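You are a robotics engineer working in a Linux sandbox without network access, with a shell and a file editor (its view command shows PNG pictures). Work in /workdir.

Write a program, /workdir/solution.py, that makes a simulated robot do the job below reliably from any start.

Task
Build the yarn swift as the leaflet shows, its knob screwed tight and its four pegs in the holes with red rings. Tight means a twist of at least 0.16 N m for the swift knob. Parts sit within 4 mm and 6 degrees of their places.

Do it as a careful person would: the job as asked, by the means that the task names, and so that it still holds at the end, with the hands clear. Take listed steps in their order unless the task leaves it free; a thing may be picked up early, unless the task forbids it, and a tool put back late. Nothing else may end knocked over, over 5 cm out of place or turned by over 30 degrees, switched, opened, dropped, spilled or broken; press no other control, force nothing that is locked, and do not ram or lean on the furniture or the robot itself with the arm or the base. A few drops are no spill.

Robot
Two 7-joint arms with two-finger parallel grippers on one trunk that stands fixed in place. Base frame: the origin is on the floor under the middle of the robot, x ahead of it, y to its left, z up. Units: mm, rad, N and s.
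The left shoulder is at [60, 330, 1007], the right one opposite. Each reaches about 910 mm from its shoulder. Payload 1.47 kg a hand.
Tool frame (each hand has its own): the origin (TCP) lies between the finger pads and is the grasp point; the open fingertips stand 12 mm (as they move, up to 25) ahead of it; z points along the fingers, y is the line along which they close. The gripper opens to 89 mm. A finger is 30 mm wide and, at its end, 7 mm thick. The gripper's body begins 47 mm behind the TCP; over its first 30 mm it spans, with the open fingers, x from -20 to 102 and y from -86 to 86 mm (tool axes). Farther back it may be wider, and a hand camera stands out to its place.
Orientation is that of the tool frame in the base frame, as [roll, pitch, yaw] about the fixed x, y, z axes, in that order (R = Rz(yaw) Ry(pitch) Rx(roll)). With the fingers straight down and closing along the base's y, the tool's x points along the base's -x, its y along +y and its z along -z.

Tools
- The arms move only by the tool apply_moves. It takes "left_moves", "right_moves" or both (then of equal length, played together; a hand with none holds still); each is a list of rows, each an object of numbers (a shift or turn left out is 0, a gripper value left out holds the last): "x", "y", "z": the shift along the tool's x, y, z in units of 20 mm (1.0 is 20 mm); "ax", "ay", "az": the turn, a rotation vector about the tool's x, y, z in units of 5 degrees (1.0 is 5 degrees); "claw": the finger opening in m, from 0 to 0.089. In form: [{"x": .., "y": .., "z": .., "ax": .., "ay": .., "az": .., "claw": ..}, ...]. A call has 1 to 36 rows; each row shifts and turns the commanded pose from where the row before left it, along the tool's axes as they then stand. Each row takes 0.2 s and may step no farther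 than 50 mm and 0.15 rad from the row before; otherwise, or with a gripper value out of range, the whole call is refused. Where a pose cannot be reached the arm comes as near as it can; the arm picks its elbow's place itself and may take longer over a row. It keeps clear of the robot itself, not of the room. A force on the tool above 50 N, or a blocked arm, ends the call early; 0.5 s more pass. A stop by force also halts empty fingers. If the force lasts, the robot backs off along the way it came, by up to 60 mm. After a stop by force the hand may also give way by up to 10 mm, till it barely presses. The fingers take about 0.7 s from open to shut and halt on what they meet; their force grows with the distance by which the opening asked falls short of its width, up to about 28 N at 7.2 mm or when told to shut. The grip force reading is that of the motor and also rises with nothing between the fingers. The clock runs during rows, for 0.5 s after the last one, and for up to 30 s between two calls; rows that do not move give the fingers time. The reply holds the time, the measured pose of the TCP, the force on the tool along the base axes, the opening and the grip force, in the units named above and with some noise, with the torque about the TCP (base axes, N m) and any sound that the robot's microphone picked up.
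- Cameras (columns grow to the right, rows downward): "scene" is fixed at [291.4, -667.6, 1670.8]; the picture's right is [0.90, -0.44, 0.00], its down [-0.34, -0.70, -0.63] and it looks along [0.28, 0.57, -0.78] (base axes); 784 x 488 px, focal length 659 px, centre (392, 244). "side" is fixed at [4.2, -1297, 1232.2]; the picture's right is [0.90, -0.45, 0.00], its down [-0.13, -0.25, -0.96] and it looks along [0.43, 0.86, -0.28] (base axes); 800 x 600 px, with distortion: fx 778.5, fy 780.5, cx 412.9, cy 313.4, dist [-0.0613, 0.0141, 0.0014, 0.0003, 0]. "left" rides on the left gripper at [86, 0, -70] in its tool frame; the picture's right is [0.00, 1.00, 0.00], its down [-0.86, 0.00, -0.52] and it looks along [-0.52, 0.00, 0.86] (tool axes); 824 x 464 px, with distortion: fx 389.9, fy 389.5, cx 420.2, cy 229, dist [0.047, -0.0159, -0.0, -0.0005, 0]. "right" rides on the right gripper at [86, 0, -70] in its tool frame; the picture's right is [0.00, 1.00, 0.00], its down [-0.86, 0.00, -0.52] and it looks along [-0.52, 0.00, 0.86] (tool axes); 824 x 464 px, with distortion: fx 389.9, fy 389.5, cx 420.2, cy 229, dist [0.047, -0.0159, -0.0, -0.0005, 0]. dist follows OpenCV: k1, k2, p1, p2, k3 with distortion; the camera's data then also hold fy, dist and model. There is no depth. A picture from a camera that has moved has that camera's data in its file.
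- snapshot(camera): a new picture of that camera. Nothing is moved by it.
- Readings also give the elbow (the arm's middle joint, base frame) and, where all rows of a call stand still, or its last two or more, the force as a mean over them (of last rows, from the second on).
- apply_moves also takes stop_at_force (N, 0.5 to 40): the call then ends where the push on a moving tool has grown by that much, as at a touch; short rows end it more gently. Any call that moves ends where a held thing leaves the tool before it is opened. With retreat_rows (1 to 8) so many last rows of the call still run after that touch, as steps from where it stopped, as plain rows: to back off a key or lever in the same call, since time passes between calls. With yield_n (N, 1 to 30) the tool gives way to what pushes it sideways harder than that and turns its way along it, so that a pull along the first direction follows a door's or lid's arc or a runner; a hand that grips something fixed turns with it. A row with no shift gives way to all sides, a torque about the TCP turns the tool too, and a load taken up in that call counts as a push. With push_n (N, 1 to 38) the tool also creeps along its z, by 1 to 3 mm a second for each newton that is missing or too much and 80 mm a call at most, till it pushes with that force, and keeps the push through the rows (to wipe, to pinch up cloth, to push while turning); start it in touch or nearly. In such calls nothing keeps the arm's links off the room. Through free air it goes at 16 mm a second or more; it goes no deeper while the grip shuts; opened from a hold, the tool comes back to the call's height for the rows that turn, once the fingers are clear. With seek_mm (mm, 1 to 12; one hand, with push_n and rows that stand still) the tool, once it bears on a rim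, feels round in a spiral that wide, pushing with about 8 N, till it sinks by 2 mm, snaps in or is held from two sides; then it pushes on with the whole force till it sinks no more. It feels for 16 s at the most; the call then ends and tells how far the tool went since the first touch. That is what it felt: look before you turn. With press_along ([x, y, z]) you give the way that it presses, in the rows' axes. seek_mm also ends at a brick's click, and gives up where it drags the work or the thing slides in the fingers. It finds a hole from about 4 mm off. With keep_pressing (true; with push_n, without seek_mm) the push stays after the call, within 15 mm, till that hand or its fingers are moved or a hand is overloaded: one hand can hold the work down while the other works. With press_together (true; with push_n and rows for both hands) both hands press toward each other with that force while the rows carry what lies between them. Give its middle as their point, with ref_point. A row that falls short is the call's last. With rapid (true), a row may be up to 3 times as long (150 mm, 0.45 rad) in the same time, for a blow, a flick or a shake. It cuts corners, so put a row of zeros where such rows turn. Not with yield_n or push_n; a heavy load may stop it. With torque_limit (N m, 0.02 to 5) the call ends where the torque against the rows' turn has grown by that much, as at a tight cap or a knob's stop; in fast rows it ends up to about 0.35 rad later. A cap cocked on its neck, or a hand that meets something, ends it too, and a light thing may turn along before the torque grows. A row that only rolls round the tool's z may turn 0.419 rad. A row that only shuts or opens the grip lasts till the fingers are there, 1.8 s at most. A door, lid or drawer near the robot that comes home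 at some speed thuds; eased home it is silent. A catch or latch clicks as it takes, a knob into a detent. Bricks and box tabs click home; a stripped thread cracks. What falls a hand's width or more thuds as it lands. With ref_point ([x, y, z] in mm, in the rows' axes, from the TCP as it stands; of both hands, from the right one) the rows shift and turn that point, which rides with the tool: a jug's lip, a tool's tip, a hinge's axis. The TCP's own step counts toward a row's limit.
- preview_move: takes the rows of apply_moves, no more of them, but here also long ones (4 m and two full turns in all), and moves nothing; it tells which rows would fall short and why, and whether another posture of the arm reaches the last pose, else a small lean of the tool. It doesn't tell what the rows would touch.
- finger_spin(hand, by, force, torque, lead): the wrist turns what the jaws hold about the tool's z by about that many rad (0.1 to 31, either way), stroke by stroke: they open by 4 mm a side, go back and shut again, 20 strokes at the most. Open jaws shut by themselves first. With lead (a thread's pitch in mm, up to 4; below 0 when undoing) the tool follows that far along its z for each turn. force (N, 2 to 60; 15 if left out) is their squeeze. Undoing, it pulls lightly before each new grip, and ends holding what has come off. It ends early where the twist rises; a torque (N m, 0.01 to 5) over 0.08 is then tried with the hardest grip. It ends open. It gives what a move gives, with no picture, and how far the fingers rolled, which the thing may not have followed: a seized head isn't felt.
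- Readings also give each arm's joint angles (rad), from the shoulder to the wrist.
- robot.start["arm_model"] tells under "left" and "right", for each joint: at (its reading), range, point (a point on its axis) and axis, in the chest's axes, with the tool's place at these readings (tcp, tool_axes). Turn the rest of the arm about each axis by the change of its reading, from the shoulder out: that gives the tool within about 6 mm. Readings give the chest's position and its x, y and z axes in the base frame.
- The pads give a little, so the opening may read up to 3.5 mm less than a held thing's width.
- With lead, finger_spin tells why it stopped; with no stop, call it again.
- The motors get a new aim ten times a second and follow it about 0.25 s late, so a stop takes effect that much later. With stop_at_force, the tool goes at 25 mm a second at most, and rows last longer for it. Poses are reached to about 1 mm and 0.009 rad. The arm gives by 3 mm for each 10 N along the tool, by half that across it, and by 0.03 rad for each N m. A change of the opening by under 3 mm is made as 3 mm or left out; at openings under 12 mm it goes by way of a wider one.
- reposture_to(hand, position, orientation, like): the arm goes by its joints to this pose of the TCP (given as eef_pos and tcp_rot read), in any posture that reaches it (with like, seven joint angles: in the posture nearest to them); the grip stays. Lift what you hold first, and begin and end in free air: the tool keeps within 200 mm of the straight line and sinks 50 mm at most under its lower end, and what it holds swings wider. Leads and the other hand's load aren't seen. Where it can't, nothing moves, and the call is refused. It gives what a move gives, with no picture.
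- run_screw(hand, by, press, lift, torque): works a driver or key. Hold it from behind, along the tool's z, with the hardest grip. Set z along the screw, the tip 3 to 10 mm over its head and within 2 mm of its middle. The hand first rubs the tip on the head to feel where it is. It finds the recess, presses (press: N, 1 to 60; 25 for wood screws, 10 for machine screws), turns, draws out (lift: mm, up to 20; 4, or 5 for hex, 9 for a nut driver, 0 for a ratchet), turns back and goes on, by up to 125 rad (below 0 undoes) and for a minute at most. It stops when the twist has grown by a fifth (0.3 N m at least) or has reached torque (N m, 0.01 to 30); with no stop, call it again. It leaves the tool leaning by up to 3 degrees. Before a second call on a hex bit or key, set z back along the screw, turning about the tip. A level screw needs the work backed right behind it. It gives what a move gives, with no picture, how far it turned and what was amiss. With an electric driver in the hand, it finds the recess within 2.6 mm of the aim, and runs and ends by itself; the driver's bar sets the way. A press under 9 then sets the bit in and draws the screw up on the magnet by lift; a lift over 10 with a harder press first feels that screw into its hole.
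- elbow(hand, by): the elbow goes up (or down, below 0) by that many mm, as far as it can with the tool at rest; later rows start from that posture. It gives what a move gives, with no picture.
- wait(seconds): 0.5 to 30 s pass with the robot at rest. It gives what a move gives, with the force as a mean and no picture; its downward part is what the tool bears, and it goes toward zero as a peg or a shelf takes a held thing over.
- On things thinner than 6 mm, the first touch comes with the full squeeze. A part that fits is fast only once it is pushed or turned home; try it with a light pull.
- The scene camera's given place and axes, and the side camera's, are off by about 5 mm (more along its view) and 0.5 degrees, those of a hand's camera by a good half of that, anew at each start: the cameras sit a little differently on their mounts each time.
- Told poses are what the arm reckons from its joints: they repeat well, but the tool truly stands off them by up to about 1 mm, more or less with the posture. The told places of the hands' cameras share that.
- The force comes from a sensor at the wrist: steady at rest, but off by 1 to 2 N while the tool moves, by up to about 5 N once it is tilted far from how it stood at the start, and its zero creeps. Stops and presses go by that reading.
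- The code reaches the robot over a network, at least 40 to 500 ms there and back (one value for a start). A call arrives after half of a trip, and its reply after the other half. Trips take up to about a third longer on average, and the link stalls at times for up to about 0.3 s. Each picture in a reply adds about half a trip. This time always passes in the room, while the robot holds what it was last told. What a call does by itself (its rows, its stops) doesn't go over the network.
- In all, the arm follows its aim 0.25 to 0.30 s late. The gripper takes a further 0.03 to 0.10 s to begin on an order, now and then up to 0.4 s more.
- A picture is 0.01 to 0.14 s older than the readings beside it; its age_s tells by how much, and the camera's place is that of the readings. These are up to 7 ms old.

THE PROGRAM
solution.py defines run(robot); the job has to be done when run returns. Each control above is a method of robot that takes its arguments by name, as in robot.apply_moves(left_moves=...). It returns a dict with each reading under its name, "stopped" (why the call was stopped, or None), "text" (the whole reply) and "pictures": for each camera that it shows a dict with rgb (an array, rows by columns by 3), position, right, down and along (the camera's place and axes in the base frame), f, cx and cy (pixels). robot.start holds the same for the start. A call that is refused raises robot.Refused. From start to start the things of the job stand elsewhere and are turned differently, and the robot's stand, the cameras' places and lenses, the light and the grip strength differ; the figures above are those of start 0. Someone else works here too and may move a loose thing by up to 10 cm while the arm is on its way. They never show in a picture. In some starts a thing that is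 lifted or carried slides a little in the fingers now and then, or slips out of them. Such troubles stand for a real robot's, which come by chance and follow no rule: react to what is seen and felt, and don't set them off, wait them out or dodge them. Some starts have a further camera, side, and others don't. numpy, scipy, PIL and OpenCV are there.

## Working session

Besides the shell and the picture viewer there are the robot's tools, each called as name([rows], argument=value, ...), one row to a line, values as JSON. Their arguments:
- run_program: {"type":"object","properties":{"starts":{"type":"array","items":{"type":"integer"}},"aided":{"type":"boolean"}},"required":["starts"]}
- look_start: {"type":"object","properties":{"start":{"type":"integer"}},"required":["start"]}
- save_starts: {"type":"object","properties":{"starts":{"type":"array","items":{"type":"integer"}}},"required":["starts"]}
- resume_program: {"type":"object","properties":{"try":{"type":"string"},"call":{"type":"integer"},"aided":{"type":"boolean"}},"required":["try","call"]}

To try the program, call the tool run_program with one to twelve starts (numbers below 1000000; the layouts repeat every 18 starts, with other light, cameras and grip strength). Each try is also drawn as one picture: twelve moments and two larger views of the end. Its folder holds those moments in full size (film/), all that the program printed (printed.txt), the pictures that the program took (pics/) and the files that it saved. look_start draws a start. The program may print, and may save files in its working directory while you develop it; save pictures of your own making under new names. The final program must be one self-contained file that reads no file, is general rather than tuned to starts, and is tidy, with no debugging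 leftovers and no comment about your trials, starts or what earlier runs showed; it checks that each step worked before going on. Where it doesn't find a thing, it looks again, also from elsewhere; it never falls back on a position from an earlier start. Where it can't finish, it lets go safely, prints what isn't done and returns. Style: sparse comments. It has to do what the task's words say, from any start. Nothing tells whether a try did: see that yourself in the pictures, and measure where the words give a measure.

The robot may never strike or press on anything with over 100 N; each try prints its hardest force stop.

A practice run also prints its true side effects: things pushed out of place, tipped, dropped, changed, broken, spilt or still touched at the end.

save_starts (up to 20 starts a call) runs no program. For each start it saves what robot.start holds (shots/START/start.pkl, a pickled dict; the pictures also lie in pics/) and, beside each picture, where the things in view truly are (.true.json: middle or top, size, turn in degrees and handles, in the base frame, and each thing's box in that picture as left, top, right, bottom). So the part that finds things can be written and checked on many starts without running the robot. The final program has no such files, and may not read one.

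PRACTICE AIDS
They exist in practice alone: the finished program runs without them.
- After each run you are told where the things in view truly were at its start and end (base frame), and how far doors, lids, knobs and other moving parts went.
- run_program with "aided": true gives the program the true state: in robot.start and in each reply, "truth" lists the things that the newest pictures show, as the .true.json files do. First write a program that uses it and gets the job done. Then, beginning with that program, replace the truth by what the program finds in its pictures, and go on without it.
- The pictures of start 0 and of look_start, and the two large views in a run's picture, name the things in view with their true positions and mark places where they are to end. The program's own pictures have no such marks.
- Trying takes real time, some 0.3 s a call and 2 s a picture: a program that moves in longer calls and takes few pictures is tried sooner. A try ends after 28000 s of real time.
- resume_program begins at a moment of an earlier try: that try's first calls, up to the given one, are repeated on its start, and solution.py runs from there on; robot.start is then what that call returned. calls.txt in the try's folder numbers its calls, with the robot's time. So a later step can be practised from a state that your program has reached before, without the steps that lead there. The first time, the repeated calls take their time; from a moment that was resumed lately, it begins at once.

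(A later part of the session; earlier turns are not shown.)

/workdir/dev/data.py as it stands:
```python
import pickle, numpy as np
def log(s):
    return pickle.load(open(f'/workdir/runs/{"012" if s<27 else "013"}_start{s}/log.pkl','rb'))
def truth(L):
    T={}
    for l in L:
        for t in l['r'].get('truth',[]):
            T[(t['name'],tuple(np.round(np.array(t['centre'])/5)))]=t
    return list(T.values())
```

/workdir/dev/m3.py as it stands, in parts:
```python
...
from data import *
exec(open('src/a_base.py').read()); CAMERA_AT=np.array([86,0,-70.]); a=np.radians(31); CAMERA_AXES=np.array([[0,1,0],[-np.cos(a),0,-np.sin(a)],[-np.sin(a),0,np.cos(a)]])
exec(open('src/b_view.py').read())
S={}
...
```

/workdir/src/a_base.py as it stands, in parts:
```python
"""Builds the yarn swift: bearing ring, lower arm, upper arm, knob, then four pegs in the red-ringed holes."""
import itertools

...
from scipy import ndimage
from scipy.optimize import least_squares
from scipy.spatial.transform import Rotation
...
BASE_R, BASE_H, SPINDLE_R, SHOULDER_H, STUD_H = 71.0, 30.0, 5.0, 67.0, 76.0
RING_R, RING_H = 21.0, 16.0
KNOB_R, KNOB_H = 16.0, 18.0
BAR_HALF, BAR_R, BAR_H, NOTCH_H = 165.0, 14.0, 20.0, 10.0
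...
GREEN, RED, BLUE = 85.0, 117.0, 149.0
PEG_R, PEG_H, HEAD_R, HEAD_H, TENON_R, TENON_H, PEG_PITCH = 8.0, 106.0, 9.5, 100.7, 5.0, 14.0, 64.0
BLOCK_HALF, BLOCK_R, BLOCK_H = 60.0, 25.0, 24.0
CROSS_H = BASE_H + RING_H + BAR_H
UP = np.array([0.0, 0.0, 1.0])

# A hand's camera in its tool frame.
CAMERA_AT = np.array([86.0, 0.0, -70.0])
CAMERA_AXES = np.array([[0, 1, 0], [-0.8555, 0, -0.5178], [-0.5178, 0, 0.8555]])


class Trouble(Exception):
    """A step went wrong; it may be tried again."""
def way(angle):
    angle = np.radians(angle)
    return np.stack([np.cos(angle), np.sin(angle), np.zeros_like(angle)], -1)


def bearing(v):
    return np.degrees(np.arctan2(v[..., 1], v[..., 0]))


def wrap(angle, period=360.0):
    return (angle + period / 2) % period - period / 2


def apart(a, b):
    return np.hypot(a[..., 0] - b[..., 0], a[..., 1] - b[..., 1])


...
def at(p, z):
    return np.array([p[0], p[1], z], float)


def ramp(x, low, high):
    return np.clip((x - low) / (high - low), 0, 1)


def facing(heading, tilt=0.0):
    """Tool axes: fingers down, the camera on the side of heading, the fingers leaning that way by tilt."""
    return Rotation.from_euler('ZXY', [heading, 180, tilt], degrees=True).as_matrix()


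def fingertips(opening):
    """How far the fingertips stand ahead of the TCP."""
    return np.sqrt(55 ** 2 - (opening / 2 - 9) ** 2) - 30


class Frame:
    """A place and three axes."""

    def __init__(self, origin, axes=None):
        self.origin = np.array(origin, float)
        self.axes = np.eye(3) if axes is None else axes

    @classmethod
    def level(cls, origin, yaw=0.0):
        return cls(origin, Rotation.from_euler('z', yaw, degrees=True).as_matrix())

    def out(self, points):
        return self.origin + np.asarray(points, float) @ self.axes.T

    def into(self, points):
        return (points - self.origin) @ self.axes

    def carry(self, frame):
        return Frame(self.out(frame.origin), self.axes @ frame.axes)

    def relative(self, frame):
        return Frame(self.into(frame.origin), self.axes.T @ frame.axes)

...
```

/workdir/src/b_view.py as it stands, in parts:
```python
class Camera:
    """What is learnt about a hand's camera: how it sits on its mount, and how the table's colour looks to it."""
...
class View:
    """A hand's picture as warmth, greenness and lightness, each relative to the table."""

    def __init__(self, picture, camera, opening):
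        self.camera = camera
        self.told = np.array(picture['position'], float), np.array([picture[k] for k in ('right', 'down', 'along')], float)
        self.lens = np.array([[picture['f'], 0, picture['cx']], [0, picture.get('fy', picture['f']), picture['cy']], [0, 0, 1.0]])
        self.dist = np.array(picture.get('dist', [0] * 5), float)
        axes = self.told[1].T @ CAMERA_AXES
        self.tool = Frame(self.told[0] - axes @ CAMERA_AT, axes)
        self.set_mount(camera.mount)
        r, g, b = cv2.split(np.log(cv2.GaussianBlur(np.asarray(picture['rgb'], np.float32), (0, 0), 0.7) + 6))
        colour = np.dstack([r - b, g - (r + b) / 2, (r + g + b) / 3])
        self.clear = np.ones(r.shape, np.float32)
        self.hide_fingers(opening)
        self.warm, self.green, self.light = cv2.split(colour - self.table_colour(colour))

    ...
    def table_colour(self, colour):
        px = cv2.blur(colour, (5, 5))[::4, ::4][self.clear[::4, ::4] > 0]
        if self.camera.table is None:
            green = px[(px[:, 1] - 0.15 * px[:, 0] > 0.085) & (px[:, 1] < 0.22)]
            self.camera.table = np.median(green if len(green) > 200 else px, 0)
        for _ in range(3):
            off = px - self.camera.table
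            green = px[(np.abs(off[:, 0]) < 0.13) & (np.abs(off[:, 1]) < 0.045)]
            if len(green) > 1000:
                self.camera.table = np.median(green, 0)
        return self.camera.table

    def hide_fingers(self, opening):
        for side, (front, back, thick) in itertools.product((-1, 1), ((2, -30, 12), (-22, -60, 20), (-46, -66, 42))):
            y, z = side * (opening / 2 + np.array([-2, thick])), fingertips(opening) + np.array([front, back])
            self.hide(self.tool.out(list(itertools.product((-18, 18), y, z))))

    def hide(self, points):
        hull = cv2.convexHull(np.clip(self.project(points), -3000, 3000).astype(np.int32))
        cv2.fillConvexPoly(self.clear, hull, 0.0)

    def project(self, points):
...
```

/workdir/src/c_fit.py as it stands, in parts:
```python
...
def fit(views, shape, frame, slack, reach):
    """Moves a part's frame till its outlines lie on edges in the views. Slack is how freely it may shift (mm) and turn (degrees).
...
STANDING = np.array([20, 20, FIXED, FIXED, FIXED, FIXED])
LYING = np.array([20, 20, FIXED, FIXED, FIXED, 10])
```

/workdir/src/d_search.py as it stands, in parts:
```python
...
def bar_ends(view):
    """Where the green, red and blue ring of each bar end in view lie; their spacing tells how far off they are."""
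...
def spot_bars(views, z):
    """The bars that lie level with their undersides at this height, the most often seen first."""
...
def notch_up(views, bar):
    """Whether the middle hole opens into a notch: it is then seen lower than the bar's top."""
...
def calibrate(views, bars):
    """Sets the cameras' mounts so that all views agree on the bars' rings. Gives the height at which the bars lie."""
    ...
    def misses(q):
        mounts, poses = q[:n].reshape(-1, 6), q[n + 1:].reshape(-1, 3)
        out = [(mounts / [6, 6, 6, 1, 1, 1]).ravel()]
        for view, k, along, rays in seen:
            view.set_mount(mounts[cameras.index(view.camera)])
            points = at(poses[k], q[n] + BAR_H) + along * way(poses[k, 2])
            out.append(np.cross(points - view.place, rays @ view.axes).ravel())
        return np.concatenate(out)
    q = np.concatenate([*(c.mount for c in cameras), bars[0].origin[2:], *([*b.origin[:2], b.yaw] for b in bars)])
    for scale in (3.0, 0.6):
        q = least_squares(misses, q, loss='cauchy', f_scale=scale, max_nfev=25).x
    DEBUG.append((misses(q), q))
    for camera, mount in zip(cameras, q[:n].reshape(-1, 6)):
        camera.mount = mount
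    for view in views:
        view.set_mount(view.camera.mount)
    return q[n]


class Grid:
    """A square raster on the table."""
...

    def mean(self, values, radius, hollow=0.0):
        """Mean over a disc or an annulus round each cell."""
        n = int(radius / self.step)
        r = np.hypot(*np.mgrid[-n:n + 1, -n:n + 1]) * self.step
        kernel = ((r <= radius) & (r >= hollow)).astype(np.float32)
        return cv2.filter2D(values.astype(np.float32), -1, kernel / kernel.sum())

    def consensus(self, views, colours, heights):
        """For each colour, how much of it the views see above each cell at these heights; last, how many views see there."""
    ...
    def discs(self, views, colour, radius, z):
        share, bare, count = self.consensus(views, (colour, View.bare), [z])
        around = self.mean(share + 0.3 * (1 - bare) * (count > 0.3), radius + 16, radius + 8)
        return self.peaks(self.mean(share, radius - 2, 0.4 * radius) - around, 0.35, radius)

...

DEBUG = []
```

```bash
cd /workdir; head -66 runs/019_start0/printed.txt | cut -c1-75
```

```text
0 tan 0 depth -3 [669.6 -43. ] -130.9
    land [ 3.5 -0.5 -3.8] F [0.2 0.3 0.6] T [-0.06  0.03  0.01]
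    slide [ 2.5 -0.9 -3.5] F [0.5 0.3 0.4] T [-0.06  0.04 -0.  ]
    slide [ 2.5 -0.9 -3.5] F [0.4 0.3 0.4] T [-0.05  0.05 -0.  ]
    slide [ 1.5 -1.  -3.6] F [-0.   0.2  0.2] T [-0.05  0.04 -0.  ]
    slide [ 0.7 -1.4 -3.7] F [-0.3  0.3 -0.3] T [-0.06  0.02 -0.  ]
    slide [ 0.4 -0.3 -3.5] F [ 0.3  0.4 -0.4] T [-0.08  0.03 -0.  ]
    slide [-0.4 -0.5 -3.8] F [ 0.9  0.6 -0.2] T [-0.09  0.01 -0.  ]
    slide [-0.5 -0.9 -4. ] F [ 2.9  0.5 -0.1] T [-0.09 -0.16 -0.  ]
    down [ -0.   -1.2 -14.5] F [3.2 0.4 1. ] T [-0.05 -0.12 -0.  ]
1 tan 0 depth -5 [669.3 -42.9] -131.6
    land [ 3.1 -0.9 -4.8] F [ 0.3 -0.1  2.7] T [ 0.01 -0.04  0.  ]
    slide [ 3.  -0.9 -4.8] F [ 0.1 -0.   2.6] T [ 0.02 -0.02  0.  ]
    slide [ 2.7 -0.9 -4.8] F [ 0.7 -0.2  2.2] T [ 0.03 -0.14  0.01]
    slide [ 2.  -0.9 -4.8] F [ 0.8 -0.2  2.2] T [ 0.03 -0.14  0.01]
    slide [ 0.6 -1.1 -5.9] F [-1.  -0.1  0.2] T [ 0.01 -0.04  0.01]
    slide [ 0.6 -1.1 -6. ] F [-0.8 -0.1  0.2] T [ 0.02 -0.05  0.  ]
    slide [-0.4 -1.5 -6. ] F [-0.2  0.1  0. ] T [ 0.   -0.05  0.  ]
    slide [-0.8 -1.8 -6. ] F [ 0.7 -0.   0.3] T [ 0.01 -0.14  0.  ]
    slide [-0.9 -2.1 -6.1] F [ 2.2 -0.   0.4] T [ 0.03 -0.21  0.  ]
    down [ -0.3  -1.7 -15.4] F [ 2.5 -0.4  1. ] T [ 0.06 -0.24 -0.01]
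2 tan 1 depth -3 [669.2 -42.8] -132.6
    land [ 3.2 -0.2 -3.7] F [-0.  -0.   0.7] T [0.01 0.03 0.01]
    slide [ 3.2 -0.2 -3.7] F [ 0.1 -0.   0.7] T [0.01 0.01 0.  ]
    slide [ 2.4 -0.6 -3.6] F [ 0.3 -0.2  0.3] T [0.04 0.04 0.  ]
    slide [ 0.9 -0.1 -4.5] F [-0.2 -0.1  0.5] T [0.04 0.03 0.  ]
    slide [ 0.9 -0.1 -4.5] F [-0.2 -0.1  0.5] T [0.02 0.05 0.  ]
    slide [ 0.  -0.3 -4.5] F [ 0.1 -0.3  0.2] T [0.04 0.01 0.  ]
    slide [-1.2 -0.6 -4.6] F [ 0.4 -0.1  0.4] T [ 0.02 -0.02  0.  ]
    slide [-0.7  0.2 -3.8] F [ 2.8 -0.2 -0.1] T [ 0.05 -0.13  0.  ]
    down [ -0.3  -0.2 -15.7] F [ 2.7 -0.4  1. ] T [ 0.08 -0.17  0.  ]
3 tan 1 depth -5 [669.6 -42.6] -132.8
    land [ 2.6 -0.1 -4.9] F [ 0.5 -0.   2.6] T [-0.01  0.03 -0.  ]
    slide [ 2.4 -0.2 -4.9] F [ 0.3 -0.1  2.6] T [-0.02  0.04  0.01]
    slide [ 2.2 -0.2 -5.1] F [1.5 0.4 2.8] T [-0.07  0.   -0.  ]
    down [  0.6   0.1 -16.3] F [-2.5  0.1  0.7] T [0.   0.25 0.  ]
4 tan -1 depth -3 [669.3 -42.9] -133.2
    land [ 2.9 -1.9 -4.1] F [0.  0.2 1.1] T [-0.02  0.02 -0.  ]
    slide [ 3.1 -1.9 -4.1] F [0.2 0.2 1. ] T [-0.02  0.02 -0.  ]
    slide [ 2.1 -2.1 -3.7] F [0.3 0.3 1. ] T [-0.04  0.01 -0.  ]
    slide [ 1.2 -2.2 -4.2] F [0.4 0.1 1.7] T [-0.01  0.   -0.  ]
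    slide [-0.1 -1.6 -4.1] F [0.  0.1 0.4] T [-0.01  0.01 -0.  ]
    slide [-0.  -1.5 -4.1] F [0.  0.1 0.3] T [ 0.01  0.03 -0.01]
    slide [-0.6 -2.  -4.4] F [1.3 0.1 0.6] T [ 0.01 -0.09  0.  ]
    slide [-0.7 -1.9 -4.5] F [2.4 0.  0.4] T [ 0.01 -0.18  0.  ]
    down [  0.1  -1.8 -14.6] F [3.4 0.1 1.5] T [ 0.   -0.18  0.  ]
5 tan -1 depth -5 [669.5 -42.9] -134.5
    land [ 2.8 -1.3 -4.9] F [ 0.5 -0.2  3.1] T [-0.01 -0.04 -0.  ]
    slide [ 2.6 -1.4 -4.9] F [ 0.3 -0.2  3. ] T [ 0.02 -0.04  0.  ]
    slide [ 2.  -1.4 -4.9] F [ 1.1 -0.3  3.2] T [ 0.01 -0.1   0.  ]
    slide [ 1.5 -1.5 -4.9] F [ 1.4 -0.3  3.1] T [ 0.02 -0.12  0.  ]
    slide [ 1.2 -1.4 -4.9] F [ 1.3 -0.4  3.1] T [ 0.03 -0.11  0.  ]
    slide [-0.7 -1.9 -7. ] F [0.3 0.  0. ] T [-0.01 -0.09 -0.  ]
    slide [-0.7 -1.9 -6.9] F [ 0.4  0.  -0. ] T [-0.01 -0.09 -0.  ]
    slide [-0.8 -1.  -6.8] F [ 2.2 -0.2  0.6] T [ 0.01 -0.23  0.  ]
    down [ -0.   -1.1 -14.4] F [ 3.7 -0.3  1.5] T [ 0.05 -0.28  0.  ]
6 tan 2 depth -3 [669.6 -42.6] -135.6
    land [ 2.8  1.2 -3.6] F [ 0.1 -0.1  0.5] T [0.03 0.01 0.  ]
    slide [ 2.8  1.3 -3.6] F [ 0.1 -0.1  0.4] T [0.02 0.01 0.  ]
    slide [ 1.4  1.8 -3.5] F [-0.  -0.7 -0.1] T [0.11 0.06 0.  ]
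    slide [ 0.4  1.5 -3.5] F [ 0.2 -0.4  0.3] T [0.05 0.04 0.01]
    slide [ 0.4  1.5 -3.5] F [ 0.2 -0.4  0.3] T [0.06 0.03 0.01]
    slide [-0.1  1.2 -3.6] F [ 0.6 -0.1 -0. ] T [0.02 0.01 0.  ]
    slide [-0.4  1.9 -3.8] F [ 2.6 -0.4  0.3] T [ 0.09 -0.15  0.  ]
    down [ -0.    1.7 -14.9] F [3.3 0.3 1.1] T [-0.03 -0.21 -0.  ]
7 tan 2 depth -5 [669.4 -42.7] -135.1
```

```bash
cd /workdir; cat dev/x2.py | head -60; cat runs/019_start0/calls.txt | sed -n 86,96p | cut -c1-250; grep -h "seek\|spin" runs/009_start0/calls.txt | cut -c1-300 | head; cat runs/009_start0/printed.txt | cut -c1-420 | tail -20
```

```text
def run(robot):
    R = Hand(robot, 'right'); R.camera.mount = MOUNT0
    R.shift(UP * 90); R.grip(40)
    P = Frame([642, -233, 730.6]); hd = 60
    R.move([642, -233, 920, hd, 0], [642, -233, 880, hd, 0]); v = R.look()
    for sl in (STANDING, [20, 20, 3, 3, 3, FIXED]):
        f, m, n = fit([v], peg_shape, P, np.array(sl), 6); print('peg', f.origin, lean(f), m, n)
    P = fit([v], peg_shape, P, STANDING, 6)[0]; draw(v, peg_shape, P, 'a.png')
    R.move([*P.origin[:2], 806, hd, 0]); v = R.look()
    f, m, n = fit([v], peg_shape, P, np.array([20, 20, .2, 3, 3, FIXED]), 3); print('peg at grasp', f.origin, lean(f), m, n)
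    R.grip(0); v = R.look(); show(R, 'gripped')
    f, m, n = fit([v], peg_shape, P, np.array([20, 20, .2, 3, 3, FIXED]), 3); print('peg gripped', f.origin, lean(f), m, n)
    hold = v.tool.relative(P)
    R.shift(UP * 40, step=10); v = R.look()
    ray = circle_ray(v, SHADE, HOLE_R, at(P.origin, 744.6), 3, 0.4); print('block hole', None if ray is None else v.on_level(ray, 744.6))
    R.shift(UP * 70); R.move([560, -160, 916, hd, 0]); v = R.look()
    print('expected', v.tool.carry(hold).origin - v.tool.origin)
    for sl in ([5, 5, .1, .1, .1, FIXED], [5, 5, .1, 3, 3, FIXED], [5, 5, 5, 3, 3, FIXED]):
        f, m, n = fit([v], loose_peg_shape, v.tool.carry(hold), np.array(sl), 3); print('held', f.origin - v.tool.origin, lean(f), m, n)
    f = fit([v], loose_peg_shape, v.tool.carry(hold), np.array([5, 5, .1, .3, .3, FIXED]), 3)[0]; draw(v, loose_peg_shape, f, 'b.png')
    hold = v.tool.relative(f); print(hold.origin.tolist(), hold.axes.tolist())
    bar = Frame.level([670.2, -43, 766.6], -131.2)
    R.move([*(bar.out([RED, 0, 0])[:2] - 10 * way(hd)[:2]), 890, hd, 0]); v = R.look()
    bar, m, n = fit([v], bar_shape, bar, np.array([3, 3, 1, 3, 3, 5]), 4); print('bar', bar.origin, bar.yaw, lean(bar), m, n, bar.out([RED, 0, BAR_H]))
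    draw(v, bar_shape, bar, 'c.png')
86 319.6 s wait
87 319.9 s snapshot
88 321.8 s apply_moves
89 323.1 s wait
90 323.4 s snapshot
91 324.6 s apply_moves
92 325.8 s wait
93 327.6 s apply_moves
94 328.9 s wait
95 329.9 s apply_moves
96 331.2 s wait
56 144.4 s finger_spin
58 173.8 s finger_spin
60 202.8 s finger_spin
62 233.0 s finger_spin
64 263.4 s finger_spin
66 292.2 s finger_spin
left_wrist_torque: [0.01, 0.05, 0.0]
left_opening: 42.5
left_gripper_force: 0.1
left_joint angles: [0.428, -0.309, -0.541, 2.215, -0.168, 1.201, -0.552]
left_elbow: [29.0, 374.0, 1300.0]
right_eef_pos: [670.1, -43.3, 813.6]
right_tcp_rot: [3.138, 0.035, -1.449]
right_contact_force: [0.0, 0.1, -0.2]
right_mean force: [-0.08, 0.06, -0.08]
right_wrist_torque: [-0.02, 0.02, 0.0]
right_opening: 46.6
right_gripper_force: 0.1
right_joint angles: [0.541, 0.881, -0.178, 1.194, 0.194, 1.075, 1.784]
right_elbow: [287.0, -205.0, 1154.1]
chest position: [-0.2, -0.1, 1007.0]
chest axes: [[1.0, 0.0, 0.0], [0.0, 1.0, 0.0], [0.0, 0.0, 1.0]]
fingers rolled: 5.236
strokes: 4
stopped: the twist at the wrist rose to the torque asked for
dict_keys(['stopped', 'text', 't', 'left_eef_pos', 'left_tcp_rot', 'left_contact_force', 'left_mean force', 'left_wrist_torque', 'left_opening', 'left_gripper_force', 'left_joint angles', 'left_elbow', 'right_eef_pos', 'right_tcp_rot', 'right_contact_force', 'right_mean force', 'right_wrist_torque', 'right_opening', 'right_gripper_force', 'right_joint angles', 'right_elbow', 'chest position', 'chest axes', 'fingers r
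```

```bash
cd /workdir; mkdir -p old; cp -r src old/src_v0
python3 - <<'EOF'
import re
p='src/a_base.py'; s=open(p).read()
s=s.replace('''
# A hand's camera in its tool frame.
CAMERA_AT = np.array([86.0, 0.0, -70.0])
CAMERA_AXES = np.array([[0, 1, 0], [-0.8555, 0, -0.5178], [-0.5178, 0, 0.8555]])
''','')
s=s.replace("from scipy.optimize import least_squares","from scipy.optimize import least_squares, linear_sum_assignment")
s=s.replace("""PEG_R, PEG_H, HEAD_R, HEAD_H, TENON_R, TENON_H, PEG_PITCH = 8.0, 106.0, 9.5, 100.7, 5.0, 14.0, 64.0
BLOCK_HALF, BLOCK_R, BLOCK_H = 60.0, 25.0, 24.0
CROSS_H = BASE_H + RING_H + BAR_H
""","""PEG_R, PEG_H, HEAD_R, HEAD_H, TENON_R, TENON_H, BLOCK_H = 8.0, 106.0, 9.5, 100.7, 5.0, 14.0, 24.0
""")
s=s.replace("""    return Rotation.from_euler('ZXY', [heading, 180, tilt], degrees=True).as_matrix()
""","""    return Rotation.from_euler('ZXY', np.stack(np.broadcast_arrays(heading, 180, tilt), -1), degrees=True).as_matrix()
""")
s=s.replace("""    def out(self, points):""","""    @classmethod
    def posed(cls, pose):
        return cls(pose[:3], facing(*pose[3:]))

    def out(self, points):""")
open(p,'w').write(s)
p='src/b_view.py'; s=open(p).read()
s=s.replace("def __init__(self, picture, camera, opening):","def __init__(self, picture, camera):")
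s=s.replace("""        axes = self.told[1].T @ CAMERA_AXES
        self.tool = Frame(self.told[0] - axes @ CAMERA_AT, axes)
""","")
s=s.replace("        self.hide_fingers(opening)\n","")
s=re.sub(r"    def hide_fingers.*?\n\n","",s,flags=re.S)
s=s.replace("[::4, ::4][self.clear[::4, ::4] > 0]","[::4, ::4].reshape(-1, 3)")
s=s.replace("""    def hide(self, points):
        hull = cv2.convexHull(np.clip(self.project(points), -3000, 3000).astype(np.int32))
        cv2.fillConvexPoly(self.clear, hull, 0.0)
""","""    def behind(self, bodies):
        \"\"\"The same view with these convex bodies masked out.\"\"\"
        view = copy.copy(self)
        view.clear = self.clear.copy()
        for body in bodies:
            cv2.fillConvexPoly(view.clear, cv2.convexHull(self.project(body).round().astype(np.int32)), 0.0)
        return view
""")
open(p,'w').write(s)
p='src/a_base.py'; s=open(p).read()
s=s.replace("import itertools","import copy\nimport itertools")
open(p,'w').write(s)
p='src/d_search.py'; s=open(p).read()
s=s.replace("    DEBUG.append((misses(q), q))\n","").replace("DEBUG = []\n","")
s=s.replace("""    def mean(self, values, radius""","""    def cells(self, points):
        return np.clip(np.round((points[..., :2] - self.low) / self.step), 0, np.array(self.points.shape[:2]) - 1).astype(np.int32)

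    def read(self, values, points):
        return values[tuple(np.moveaxis(self.cells(points), -1, 0))]

    def cover(self, body):
        mask = np.zeros(self.points.shape[:2], np.uint8)
        return cv2.fillConvexPoly(mask, cv2.convexHull(self.cells(body)[:, ::-1].copy()), 1) > 0

    def widen(self, values, radius):
        size = 2 * round(radius / self.step) + 1
        return cv2.dilate(values.astype(np.float32), cv2.getStructuringElement(cv2.MORPH_ELLIPSE, (size, size)))

    def mean(self, values, radius""")
open(p,'w').write(s)
EOF
cat > src/e_hand.py <<'EOF'
def finger_bodies(opening):
    """Boxes round the fingers and their links, in the tool frame."""
    boxes = ((2, -30, 12), (-22, -60, 20), (-46, -66, 42))
    return [np.array(list(itertools.product((-18, 18), side * (opening / 2 + np.array([-2, thick])), fingertips(opening) + np.array([front, back]))))
            for side in (-1, 1) for front, back, thick in boxes]


def hand_points(opening):
    """Points on the underside of the fingers, the camera and the wrist, in the tool frame."""
    profile = ((0, fingertips(opening)), (7, fingertips(opening)), (14, 0), (27, -20), (41, -34))
    fingers = [(x, side * (opening / 2 + y), z) for x in (-15, 0, 15) for side in (-1, 1) for y, z in profile]
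    body = list(itertools.product(np.linspace(-20, 102, 8), np.linspace(-45, 45, 6), [-47]))
    return np.vstack([fingers, body, 60 * way(np.arange(0, 360, 20.0)) - 90 * UP])


def nearest_on(course, point):
    """The frame on this course that lies nearest to the point."""
    options = []
    for a, b in zip(course, course[1:]):
        line = b.origin - a.origin
        share = np.clip((point - a.origin) @ line / max(line @ line, 1e-9), 0, 1)
        turn = Rotation.from_matrix(a.axes.T @ b.axes).as_rotvec()
        options.append(Frame(a.origin + share * line, a.axes @ Rotation.from_rotvec(share * turn).as_matrix()))
    return min(options, key=lambda frame: np.linalg.norm(frame.origin - point))


class Hand:
    """One arm. A pose is x, y, z of the TCP, then heading and tilt in degrees. A held part's frame is given in the tool frame."""

    def __init__(self, robot, side):
        self.robot, self.side, self.sign = robot, side, 1 if side == 'left' else -1
        self.reply, self.camera, self.held = robot.start, Camera(), None
        self.shoulder = robot.start['chest position'] + np.array([60, 330 * self.sign, 0]) @ np.array(robot.start['chest axes'])
        self.aim = self.tool

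    def read(self, name):
        return np.array(self.reply[f'{self.side}_{name}'], float)

    @property
    def tool(self):
        return Frame(self.read('eef_pos'), Rotation.from_euler('xyz', self.read('tcp_rot')).as_matrix())

    @property
    def opening(self):
        return float(self.read('opening'))

    @property
    def force(self):
        return self.read('mean force' if self.side + '_mean force' in self.reply else 'contact_force')

    @property
    def load(self):
        """Where the held part is."""
        return self.tool.carry(self.held.frame)

    @property
    def pose(self):
        return self.pose_of(self.aim)

    def pose_of(self, frame):
        """The frame as a pose, its heading counted the way the wrist stands now."""
        now = self.azimuth(self.aim.origin) + self.sign * np.degrees(self.read('joint angles')[6])
        heading = now + wrap(bearing(frame.axes[:, 1]) + 90 - now)
        return np.r_[frame.origin, heading, np.degrees(np.arcsin(frame.axes[2, 0]))]

    def azimuth(self, point):
        return bearing(point[..., :3] - self.shoulder)

    def spare(self, poses):
        """How much farther the arm could stretch at these poses."""
        fingers, line = facing(poses[:, 3], poses[:, 4])[..., 2], poses[:, :3] - self.shoulder
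        return 649 - np.hypot(np.sum(line * fingers, 1) - 247, np.linalg.norm(np.cross(line, fingers), axis=1) - 76)

    def send(self, frames, claw=None, **options):
        """Moves through the frames, one row each. Tells whether the move was cut short."""
        for first in range(0, len(frames), 36):
            course = [self.aim, *frames[first:first + 36]]
            rows = []
            for a, b in zip(course, course[1:]):
                step = a.relative(b)
                turn = Rotation.from_matrix(step.axes).as_rotvec(degrees=True)
                rows.append(dict(zip(('x', 'y', 'z', 'ax', 'ay', 'az'), np.r_[step.origin / 20, turn / 5].tolist())))
            if claw is not None:
                rows[0]['claw'] = claw / 1000
            self.reply = self.robot.apply_moves(**{self.side + '_moves': rows}, **options)
            if self.reply['stopped'] or 'push_n' in options or 'out of reach' in self.reply['text']:
                self.aim = nearest_on(course, self.tool.origin) if 'on the row' in self.reply['text'] else self.tool
                return True
            self.aim = course[-1]
        return False

    def move(self, *poses, **options):
        frames, last = [], self.pose
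        for pose in poses:
            change = np.asarray(pose, float) - last
            count = int(max(1, np.ceil(np.linalg.norm(change[:3]) / 40), np.ceil(np.hypot(*change[3:]) / 8)))
            frames += map(Frame.posed, np.linspace(last, last + change, count + 1)[1:])
            last = last + change
        return self.send(frames, **options)

    def shift(self, by, step=10.0, **options):
        """Moves straight and comes to rest."""
        count = int(max(1, np.ceil(np.linalg.norm(by) / step)))
        frames = [Frame(p, self.aim.axes) for p in np.linspace(self.aim.origin, self.aim.origin + by, count + 1)[1:]]
        return self.send(frames + frames[-1:] * 2, **options)

    def settle(self, goal, point=np.zeros(3)):
        """Goes to a frame close by, and makes up for what the readings say this point of the tool is still off."""
        pose = self.pose_of(goal)
        stopped = self.move(pose, pose, pose)
        goal = self.aim
        for _ in range(2):
            shift = goal.out(point) - self.tool.out(point)
            turn = Rotation.from_matrix(goal.axes @ self.tool.axes.T).as_rotvec(degrees=True)
            shift, turn = shift * (np.abs(shift) > [0.6, 0.6, 1.5]), turn * (np.abs(turn) > [0.6, 0.6, 0.35])
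            if stopped or not (shift.any() or turn.any()):
                break
            axes = Rotation.from_rotvec(-turn, degrees=True).as_matrix() @ goal.axes
            self.aim = Frame(goal.out(point) - shift - axes @ point, axes)
            stopped = self.move(pose, pose, pose)

    def sink(self, depth, limit):
        """Goes down till something bears the tool. Gives the force with which it does."""
        self.rest()
        free, end = self.force, self.aim.origin[2] - depth
        for _ in range(5):
            stopped = self.shift(UP * (end - self.aim.origin[2]), 2.0 if depth < 45 else 4.0, stop_at_force=limit)
            push = self.force[2] - free[2]
            if not stopped or push > 1.2:
                break
        return push

    def press(self, force, **options):
        self.send([self.aim] * 3, push_n=force, press_along=(-self.aim.axes[2]).tolist(), **options)

    def spin(self, **options):
        self.reply = self.robot.finger_spin(hand=self.side, **options)
        self.aim = self.tool

    def grip(self, width):
        self.send([self.aim], claw=width)

    def rest(self):
        self.reply = self.robot.wait(seconds=0.5)

    def view(self, picture):
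        return View(picture, self.camera).behind(map(self.tool.out, finger_bodies(self.opening)))

    def look(self):
        self.rest()
        return self.view(self.robot.snapshot(camera=self.side)['pictures'][self.side])
EOF
cat > src/f_bench.py <<'EOF'
def prism(radius, height, length=0.0):
    """Points round the foot and the top of a drum, or of a bar of this half length."""
    foot = radius * way(np.arange(0, 360, 22.5))
    if length:
        foot = np.array(list(itertools.product(np.linspace(-length, length, 17), (-radius, radius), [0])))
    return np.vstack([foot, foot + UP * height])


class Kind:
    """A sort of part: how it looks, its convex bodies, how high it sits on the swift and how the fingers may lean on it."""

    def __init__(self, name, shape, bodies, seat=0.0, tilts=(0, 10, 20)):
        self.name, self.shape, self.bodies, self.seat, self.tilts = name, shape, bodies, seat, tilts
        self.length, self.width = 2 * bodies[0][:, :2].max(0)
        self.long = self.length > 2 * self.width

    def hold(self, tilt):
        """The tool's frame on the part. A bar is held beside its middle, with the hole under the camera."""
        if self is PEG:
            return Frame(UP * (PEG_H - 30), facing(0, tilt))
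        axes, tips = facing(0, tilt), fingertips(self.width)
        pad = np.array([-40.0 * self.long, 0, 3 + (tips - 15) * -axes[2, 2] + 15 * axes[2, 0]])
        return Frame(pad - 15 * axes[:, 2], axes)


BASE = Kind('base', base_shape, [prism(BASE_R, BASE_H), prism(SPINDLE_R + 1, STUD_H)])
RING = Kind('bearing ring', ring_shape, [prism(RING_R, RING_H)], BASE_H)
LOWER = Kind('lower arm', bar_shape, [prism(BAR_R, BAR_H, BAR_HALF)], BASE_H + RING_H)
UPPER = Kind('upper arm', bar_shape, LOWER.bodies, LOWER.seat)
KNOB = Kind('knob', knob_shape, [prism(KNOB_R, KNOB_H)], SHOULDER_H, (0,))
PEG = Kind('peg', peg_shape, [prism(PEG_R, PEG_H)], LOWER.seat + BAR_H - TENON_H, (0, 10, 20, 30))


class Part:
    def __init__(self, kind, frame):
        self.kind, self.frame = kind, frame

    def bodies(self, grow=0.0):
        return [self.frame.out(body + grow * np.sign(np.round(body - body.mean(0), 3))) for body in self.kind.bodies]

    def on(self, frame):
        return Part(self.kind, frame.carry(self.frame))


def confirm(views, kind, frame, reach=8.0):
    """The part's frame if the views show it about here."""
    frame, met, visible = fit(views, kind.shape, frame, LYING if kind.long else STANDING, reach)
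    return frame if met > max(0.42 * visible, 16) else None


class Bench:
    """What stands where on the table. The frames of built parts are given in the swift's frame."""

    def __init__(self):
        self.grid = Grid((180, -760), (1060, 600), 4.0)
        self.z = self.swift = self.clutter = None
        self.loose, self.built = [], [Part(BASE, Frame(np.zeros(3)))]

    @property
    def parts(self):
        return self.loose + [part.on(self.swift) for part in self.built]

    def count(self, kind):
        return sum(part.kind is kind for part in self.built)

    def holes(self):
        """The seats of the pegs that are not yet in."""
        seats = [Frame.level(at(RED * way(angle), PEG.seat), angle) for angle in (0.0, 90.0, 180.0, 270.0)]
        return [seat for seat in seats if all(apart(seat.origin, part.frame.origin) > 20 for part in self.built)]

    def follow_swift(self, views, arm=0.0):
        """Finds the swift anew, by the bar that points this way on it if it has bars. Tells whether it was found."""
        bars = self.count(LOWER) + self.count(UPPER)
        kind, period = (LOWER, 180 / bars) if bars else (BASE, 360)

        def guesses():
            if self.swift:
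                yield self.swift.carry(Frame.level(UP * kind.seat, arm))
            if bars:
                yield from spot_bars(views, self.z + kind.seat)
            else:
                yield from (Frame(at(p, self.z)) for p in self.grid.discs(views, View.walnut, BASE_R, self.z + 25))
        for guess in guesses():
            frame = confirm(views, kind, guess)
            if frame:
                yaw = self.swift.yaw + wrap(frame.yaw - self.swift.yaw, period) if self.swift else 0.0
                self.swift = Frame.level(at(frame.origin, self.z), yaw)
                return True
        return False

    def take_stock(self, views):
        """Finds the swift, the loose parts and whatever else is in the way."""
        if not self.follow_swift(views):
            raise Trouble('the base is not seen')
        if self.count(UPPER):
            self.built = [part for part in self.built if part.kind is not PEG]
            self.built += [Part(PEG, seat) for seat in self.holes() if confirm(views, PEG, self.swift.carry(seat), 5)]
        self.loose = []
        fine = Grid((200, -720), (900, 560), 3.0)
        guesses = [(LOWER if notch_up(views, bar) else UPPER, bar) for bar in spot_bars(views, self.z)]
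        for kind, colour in ((RING, View.white), (KNOB, View.black)):
            if not self.count(kind):
                guesses += [(kind, Frame(at(p, self.z))) for p in fine.discs(views, colour, kind.width / 2, self.z + 10)[:4]]
        rods = fine.rods(views, View.walnut, self.z + np.linspace(45, 105, 4))
        guesses += [(PEG, Frame(at(p, self.z + BLOCK_H - TENON_H))) for p in rods[:8]]
        for kind, guess in guesses:
            frame = confirm(views, kind, guess)
            if frame and (kind is PEG or all(part.kind is not kind for part in self.parts)):
                if all(apart(frame.origin, part.frame.origin) > 14 for part in self.parts):
                    self.loose.append(Part(kind, frame))
        self.map_clutter(views)

    def map_clutter(self, views):
        """Heights of the things that are no parts: low where the table is covered, tall for rods, and the leaflet's slope."""
        grid, bodies = self.grid, [body for part in self.parts for body in part.bodies(3)]
        views = [view.behind(bodies) for view in views]
        bare, count = grid.consensus(views, (View.bare,), [self.z])
        covered = ndimage.binary_opening((bare < 0.3) & (count > 0.3), np.ones((3, 3)))
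        clear = ndimage.binary_opening(~covered & (count > 0.3), np.ones((3, 5))) | np.any([grid.cover(body) for body in bodies], 0)
        x = grid.points[..., 0]
        foot = ndimage.median_filter(np.max(x * clear, 0), 9)
        wood, count = grid.consensus(views, (View.beech,), self.z + np.linspace(80, 160, 5))
        tall = (wood > 0.55) & (count > 0.8) & (x < foot)
        self.clutter = np.max([35.0 * covered, 200.0 * tall, np.clip(1.4 * (x - foot + 10), 0, 275) * (foot > 500)], 0)

    def floor(self, without=None):
        """The height of whatever is topmost in each cell."""
        top = self.z + self.clutter
        for part in self.parts:
            for body in part.bodies() if part is not without else ():
                top = np.where(self.grid.cover(body), np.maximum(top, body[:, 2].max()), top)
        return top

    def lack(self, floor, poses, points):
        """How much higher the tool must be at each pose for these points of it to clear the floor."""
        world = poses[:, None, :3] + points @ facing(poses[:, 3], poses[:, 4]).transpose(0, 2, 1)
        return np.max(self.grid.read(floor, world) - world[..., 2], 1)

    def route(self, hand, goal):
        """Poses that lead up, across and down to the goal, clear of everything."""
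        start = hand.pose
        count = int(np.max(np.abs(goal - start) / [28, 28, np.inf, 7, 7])) + 2
        path = np.linspace(start, goal, count)
        points = np.vstack([hand_points(hand.opening), *(hand.held.bodies() if hand.held else ())])
        need = path[:, 2] + self.lack(self.grid.widen(self.floor(), 20) + 18, path, points)
        z = np.maximum(ndimage.maximum_filter1d(need, 3), path[:, 2])
        path[:, 2] = np.minimum(np.maximum.accumulate(z), np.maximum.accumulate(z[::-1])[::-1])
        return [path[0], *path, path[-1], goal]


MARGINS = {0: 60, 4: 16, 8: 6, 12: 3, 18: 1.5, 28: 0.7}


class Planner:
    """Rates the ways in which a hand can hold a part at a given place."""

    def __init__(self, bench, without=None):
        floor = bench.floor(without)
        self.bench, self.floors = bench, {margin: bench.grid.widen(floor, margin) for margin in MARGINS}

    def best(self, hand, kind, frame, hold):
        """The lowest cost and its pose. Room round the hand counts most, then reach, then an easy wrist."""
        ahead = hand.azimuth(frame.origin)
        turns = wrap(frame.yaw - ahead + np.array([0, 180])) if kind.long else np.arange(-120.0, 121, 10)
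        poses = np.array([[*Frame.level(frame.origin, ahead + t).out(hold.origin), ahead + t, np.degrees(np.arcsin(hold.axes[2, 0]))] for t in turns])
        points = hand_points(kind.width + 2 * GAP)
        cost = sum(weight * (self.bench.lack(self.floors[margin], poses, points) > 0) for margin, weight in MARGINS.items())
        cost = cost + (turns / 90) ** 2 + 20 * ramp(np.abs(turns), 125, 150) + poses[:, 4] / 8 + ramp(apart(poses, hand.shoulder), 380, 250) * 6
        cost += 3 * ramp(hand.spare(poses + np.r_[0, 0, 1, 0, 0] * (self.bench.z + 265 - poses[0, 2])), 15, -25)
        cost += 1000 * (hand.spare(poses + np.r_[0, 0, 85, 0, 0]) < 3) + 1000 * (np.abs(turns) > 150)
        return cost.min(), poses[cost.argmin()]


GAP = 11.0
EOF
cat > dev/t8.py <<'EOF'
import sys,time,glob; sys.path.insert(0,'dev')
from data import *
for f in sorted(glob.glob('src/[a-f]_*.py')): exec(open(f).read())
np.set_printoptions(suppress=True,precision=1,linewidth=200)
CAMERA_AT = np.array([86.0, 0.0, -70.0]); CAMERA_AXES = np.array([[0, 1, 0], [-0.8555, 0, -0.5178], [-0.5178, 0, 0.8555]])
def mkview(pic,cam,op=88.8):
    v=View(pic,cam); axes=v.told[1].T@CAMERA_AXES; tool=Frame(v.told[0]-axes@CAMERA_AT,axes)
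    return v.behind(map(tool.out,finger_bodies(op)))
ims=[];out={}
for s in range(18,36):
    t0=time.time()
    L=log(s); T=truth(L); C={'left':Camera(),'right':Camera()}
    V=[mkview(l['pic'],C[l['cam']]) for l in L]
    z=np.median([e[1,2] for v in V for e in bar_ends(v)])-BAR_H; bars=spot_bars(V,z)
    B=Bench(); B.z=calibrate(V,bars[:2]); B.take_stock(V); out[s-18]=B
    print(s-18,'%.1f'%B.z,[p.kind.name[:3] for p in B.parts],'%.1f'%(time.time()-t0))
    im=cv2.applyColorMap(np.clip(np.sqrt(np.maximum(B.floor()-B.z,0))*15,0,255).astype(np.uint8),cv2.COLORMAP_TURBO)[::-1,::-1].copy()
    def P(p): c=B.grid.cells(np.array(p)); return (int(im.shape[1]-1-c[1]),int(im.shape[0]-1-c[0]))
    for t in T:
        c=t['centre']; a=np.radians(t['yaw']); sx,sy=t['size'][:2]
        if 'swift' in t['name'] or 'ring' in t['name']: continue
        if sx==sy: cv2.circle(im,P(c[:2]),int(sx/8),(255,255,255),1)
        else:
            u=np.array([np.cos(a),np.sin(a)]);v=np.array([-u[1],u[0]])
            cv2.polylines(im,[np.array([P(c[:2]+u*i*sx/2+v*j*sy/2) for i,j in((1,1),(1,-1),(-1,-1),(-1,1))])],True,(255,255,255),1)
    cv2.putText(im,str(s-18),(5,200),0,0.7,(255,255,255),2); ims.append(im)
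cv2.imwrite('v/a.png',np.vstack([np.hstack(ims[i:i+3]) for i in range(0,18,3)]))
pickle.dump({k:(B.z,B.swift.origin,B.clutter,[(p.kind.name,p.frame.origin,p.frame.yaw) for p in B.loose]) for k,B in out.items()},open('dev/benches.pkl','wb'))
EOF
python3 dev/t8.py
```

```text
0 721.0 ['low', 'upp', 'bea', 'kno', 'peg', 'peg', 'peg', 'peg', 'bas'] 2.8
1 720.9 ['low', 'upp', 'bea', 'kno', 'peg', 'peg', 'peg', 'peg', 'bas'] 2.6
2 721.5 ['upp', 'low', 'bea', 'kno', 'peg', 'peg', 'peg', 'peg', 'bas'] 2.6
3 720.5 ['low', 'upp', 'bea', 'kno', 'peg', 'peg', 'peg', 'peg', 'bas'] 2.5
4 720.2 ['low', 'upp', 'bea', 'kno', 'peg', 'peg', 'peg', 'peg', 'bas'] 2.7
5 721.0 ['low', 'upp', 'bea', 'kno', 'peg', 'peg', 'peg', 'peg', 'bas'] 2.7
6 720.7 ['low', 'upp', 'bea', 'kno', 'peg', 'peg', 'peg', 'peg', 'bas'] 2.6
7 719.7 ['upp', 'low', 'bea', 'kno', 'peg', 'peg', 'peg', 'peg', 'bas'] 2.7
8 720.9 ['low', 'upp', 'bea', 'kno', 'peg', 'peg', 'peg', 'peg', 'bas'] 2.6
9 720.8 ['low', 'upp', 'bea', 'kno', 'peg', 'peg', 'peg', 'peg', 'bas'] 2.5
10 722.5 ['low', 'upp', 'bea', 'kno', 'peg', 'peg', 'peg', 'peg', 'bas'] 2.5
11 721.0 ['low', 'upp', 'bea', 'kno', 'peg', 'peg', 'peg', 'peg', 'bas'] 2.7
12 721.2 ['low', 'upp', 'bea', 'kno', 'peg', 'peg', 'peg', 'peg', 'bas'] 2.5
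13 719.6 ['upp', 'low', 'bea', 'kno', 'peg', 'peg', 'peg', 'peg', 'bas'] 2.6
14 720.6 ['low', 'upp', 'bea', 'kno', 'peg', 'peg', 'peg', 'peg', 'bas'] 2.5
15 720.8 ['low', 'upp', 'bea', 'kno', 'peg', 'peg', 'peg', 'peg', 'bas'] 2.5
16 720.2 ['low', 'upp', 'bea', 'kno', 'peg', 'peg', 'peg', 'peg', 'bas'] 2.7
17 721.4 ['low', 'upp', 'bea', 'kno', 'peg', 'peg', 'peg', 'peg', 'bas'] 2.5
```

View /workdir/v/a.png

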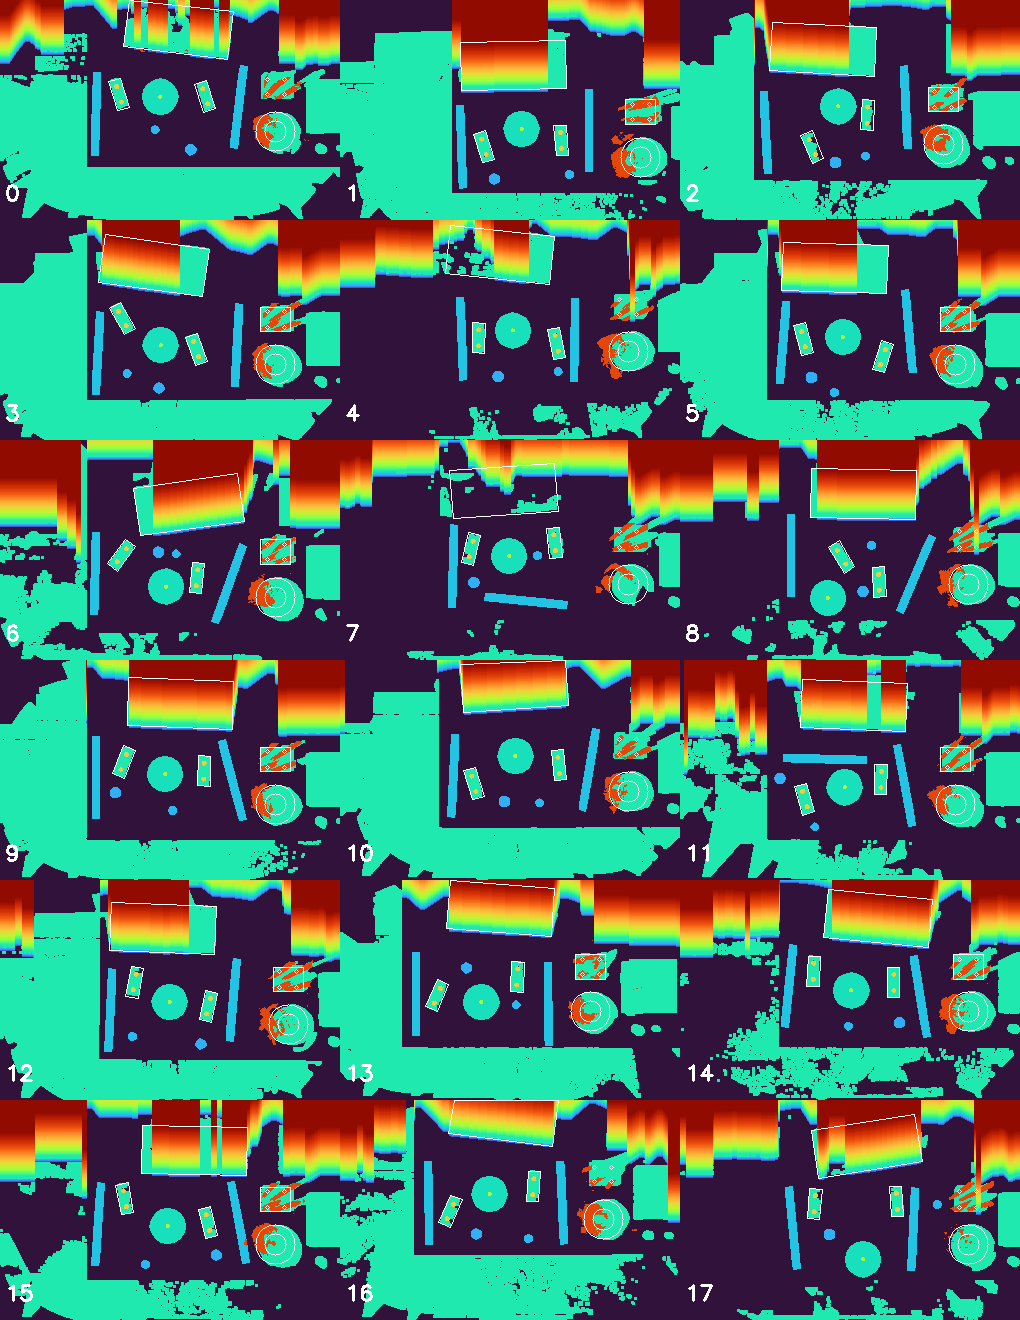

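```bash
cd /workdir; cat > dev/off.py <<'EOF'
import sys,time,glob; sys.path.insert(0,'dev')
from data import *
for f in sorted(glob.glob('src/[a-f]_*.py')): exec(open(f).read())
np.set_printoptions(suppress=True,precision=2,linewidth=200)
CAMERA_AT = np.array([86.0, 0.0, -70.0]); CAMERA_AXES = np.array([[0, 1, 0], [-0.8555, 0, -0.5178], [-0.5178, 0, 0.8555]])
def mkview(pic,cam,op=88.8):
    v=View(pic,cam); axes=v.told[1].T@CAMERA_AXES; tool=Frame(v.told[0]-axes@CAMERA_AT,axes)
    return v.behind(map(tool.out,finger_bodies(op)))
EOF
cat > dev/t9.py <<'EOF'
exec(open('dev/off.py').read())
rows=[]
for s in (22,25,18):
    L=log(s); C={'left':Camera(),'right':Camera()}; ims=[]
    for l in L:
        v=mkview(l['pic'],C[l['cam']]); 
        if l['tag'] in('far','inner'): 
            print(s,l['cam'],l['tag'],C[l['cam']].table)
        if l['tag']=='far':
            ims+=[l['pic']['rgb'][::2,::2,::-1],cv2.applyColorMap(np.clip(128+v.green[::2,::2]*700,0,255).astype(np.uint8),cv2.COLORMAP_TURBO)]
    rows.append(np.hstack(ims))
cv2.imwrite('v/a.png',np.vstack(rows))
EOF
python3 dev/t9.py
```

```text
22 left inner [0.15 0.09 4.7 ]
22 left far [0.09 0.1  4.6 ]
22 right inner [0.07 0.11 4.81]
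22 right far [0.04 0.11 4.65]
25 left inner [0.09 0.08 4.53]
25 left far [0.08 0.07 4.53]
25 right inner [-0.02  0.12  4.69]
25 right far [-0.13  0.12  4.34]
18 left inner [-0.23  0.15  4.86]
18 left far [-0.22  0.16  4.7 ]
18 right inner [-0.08  0.13  5.03]
18 right far [-0.06  0.14  4.79]
```

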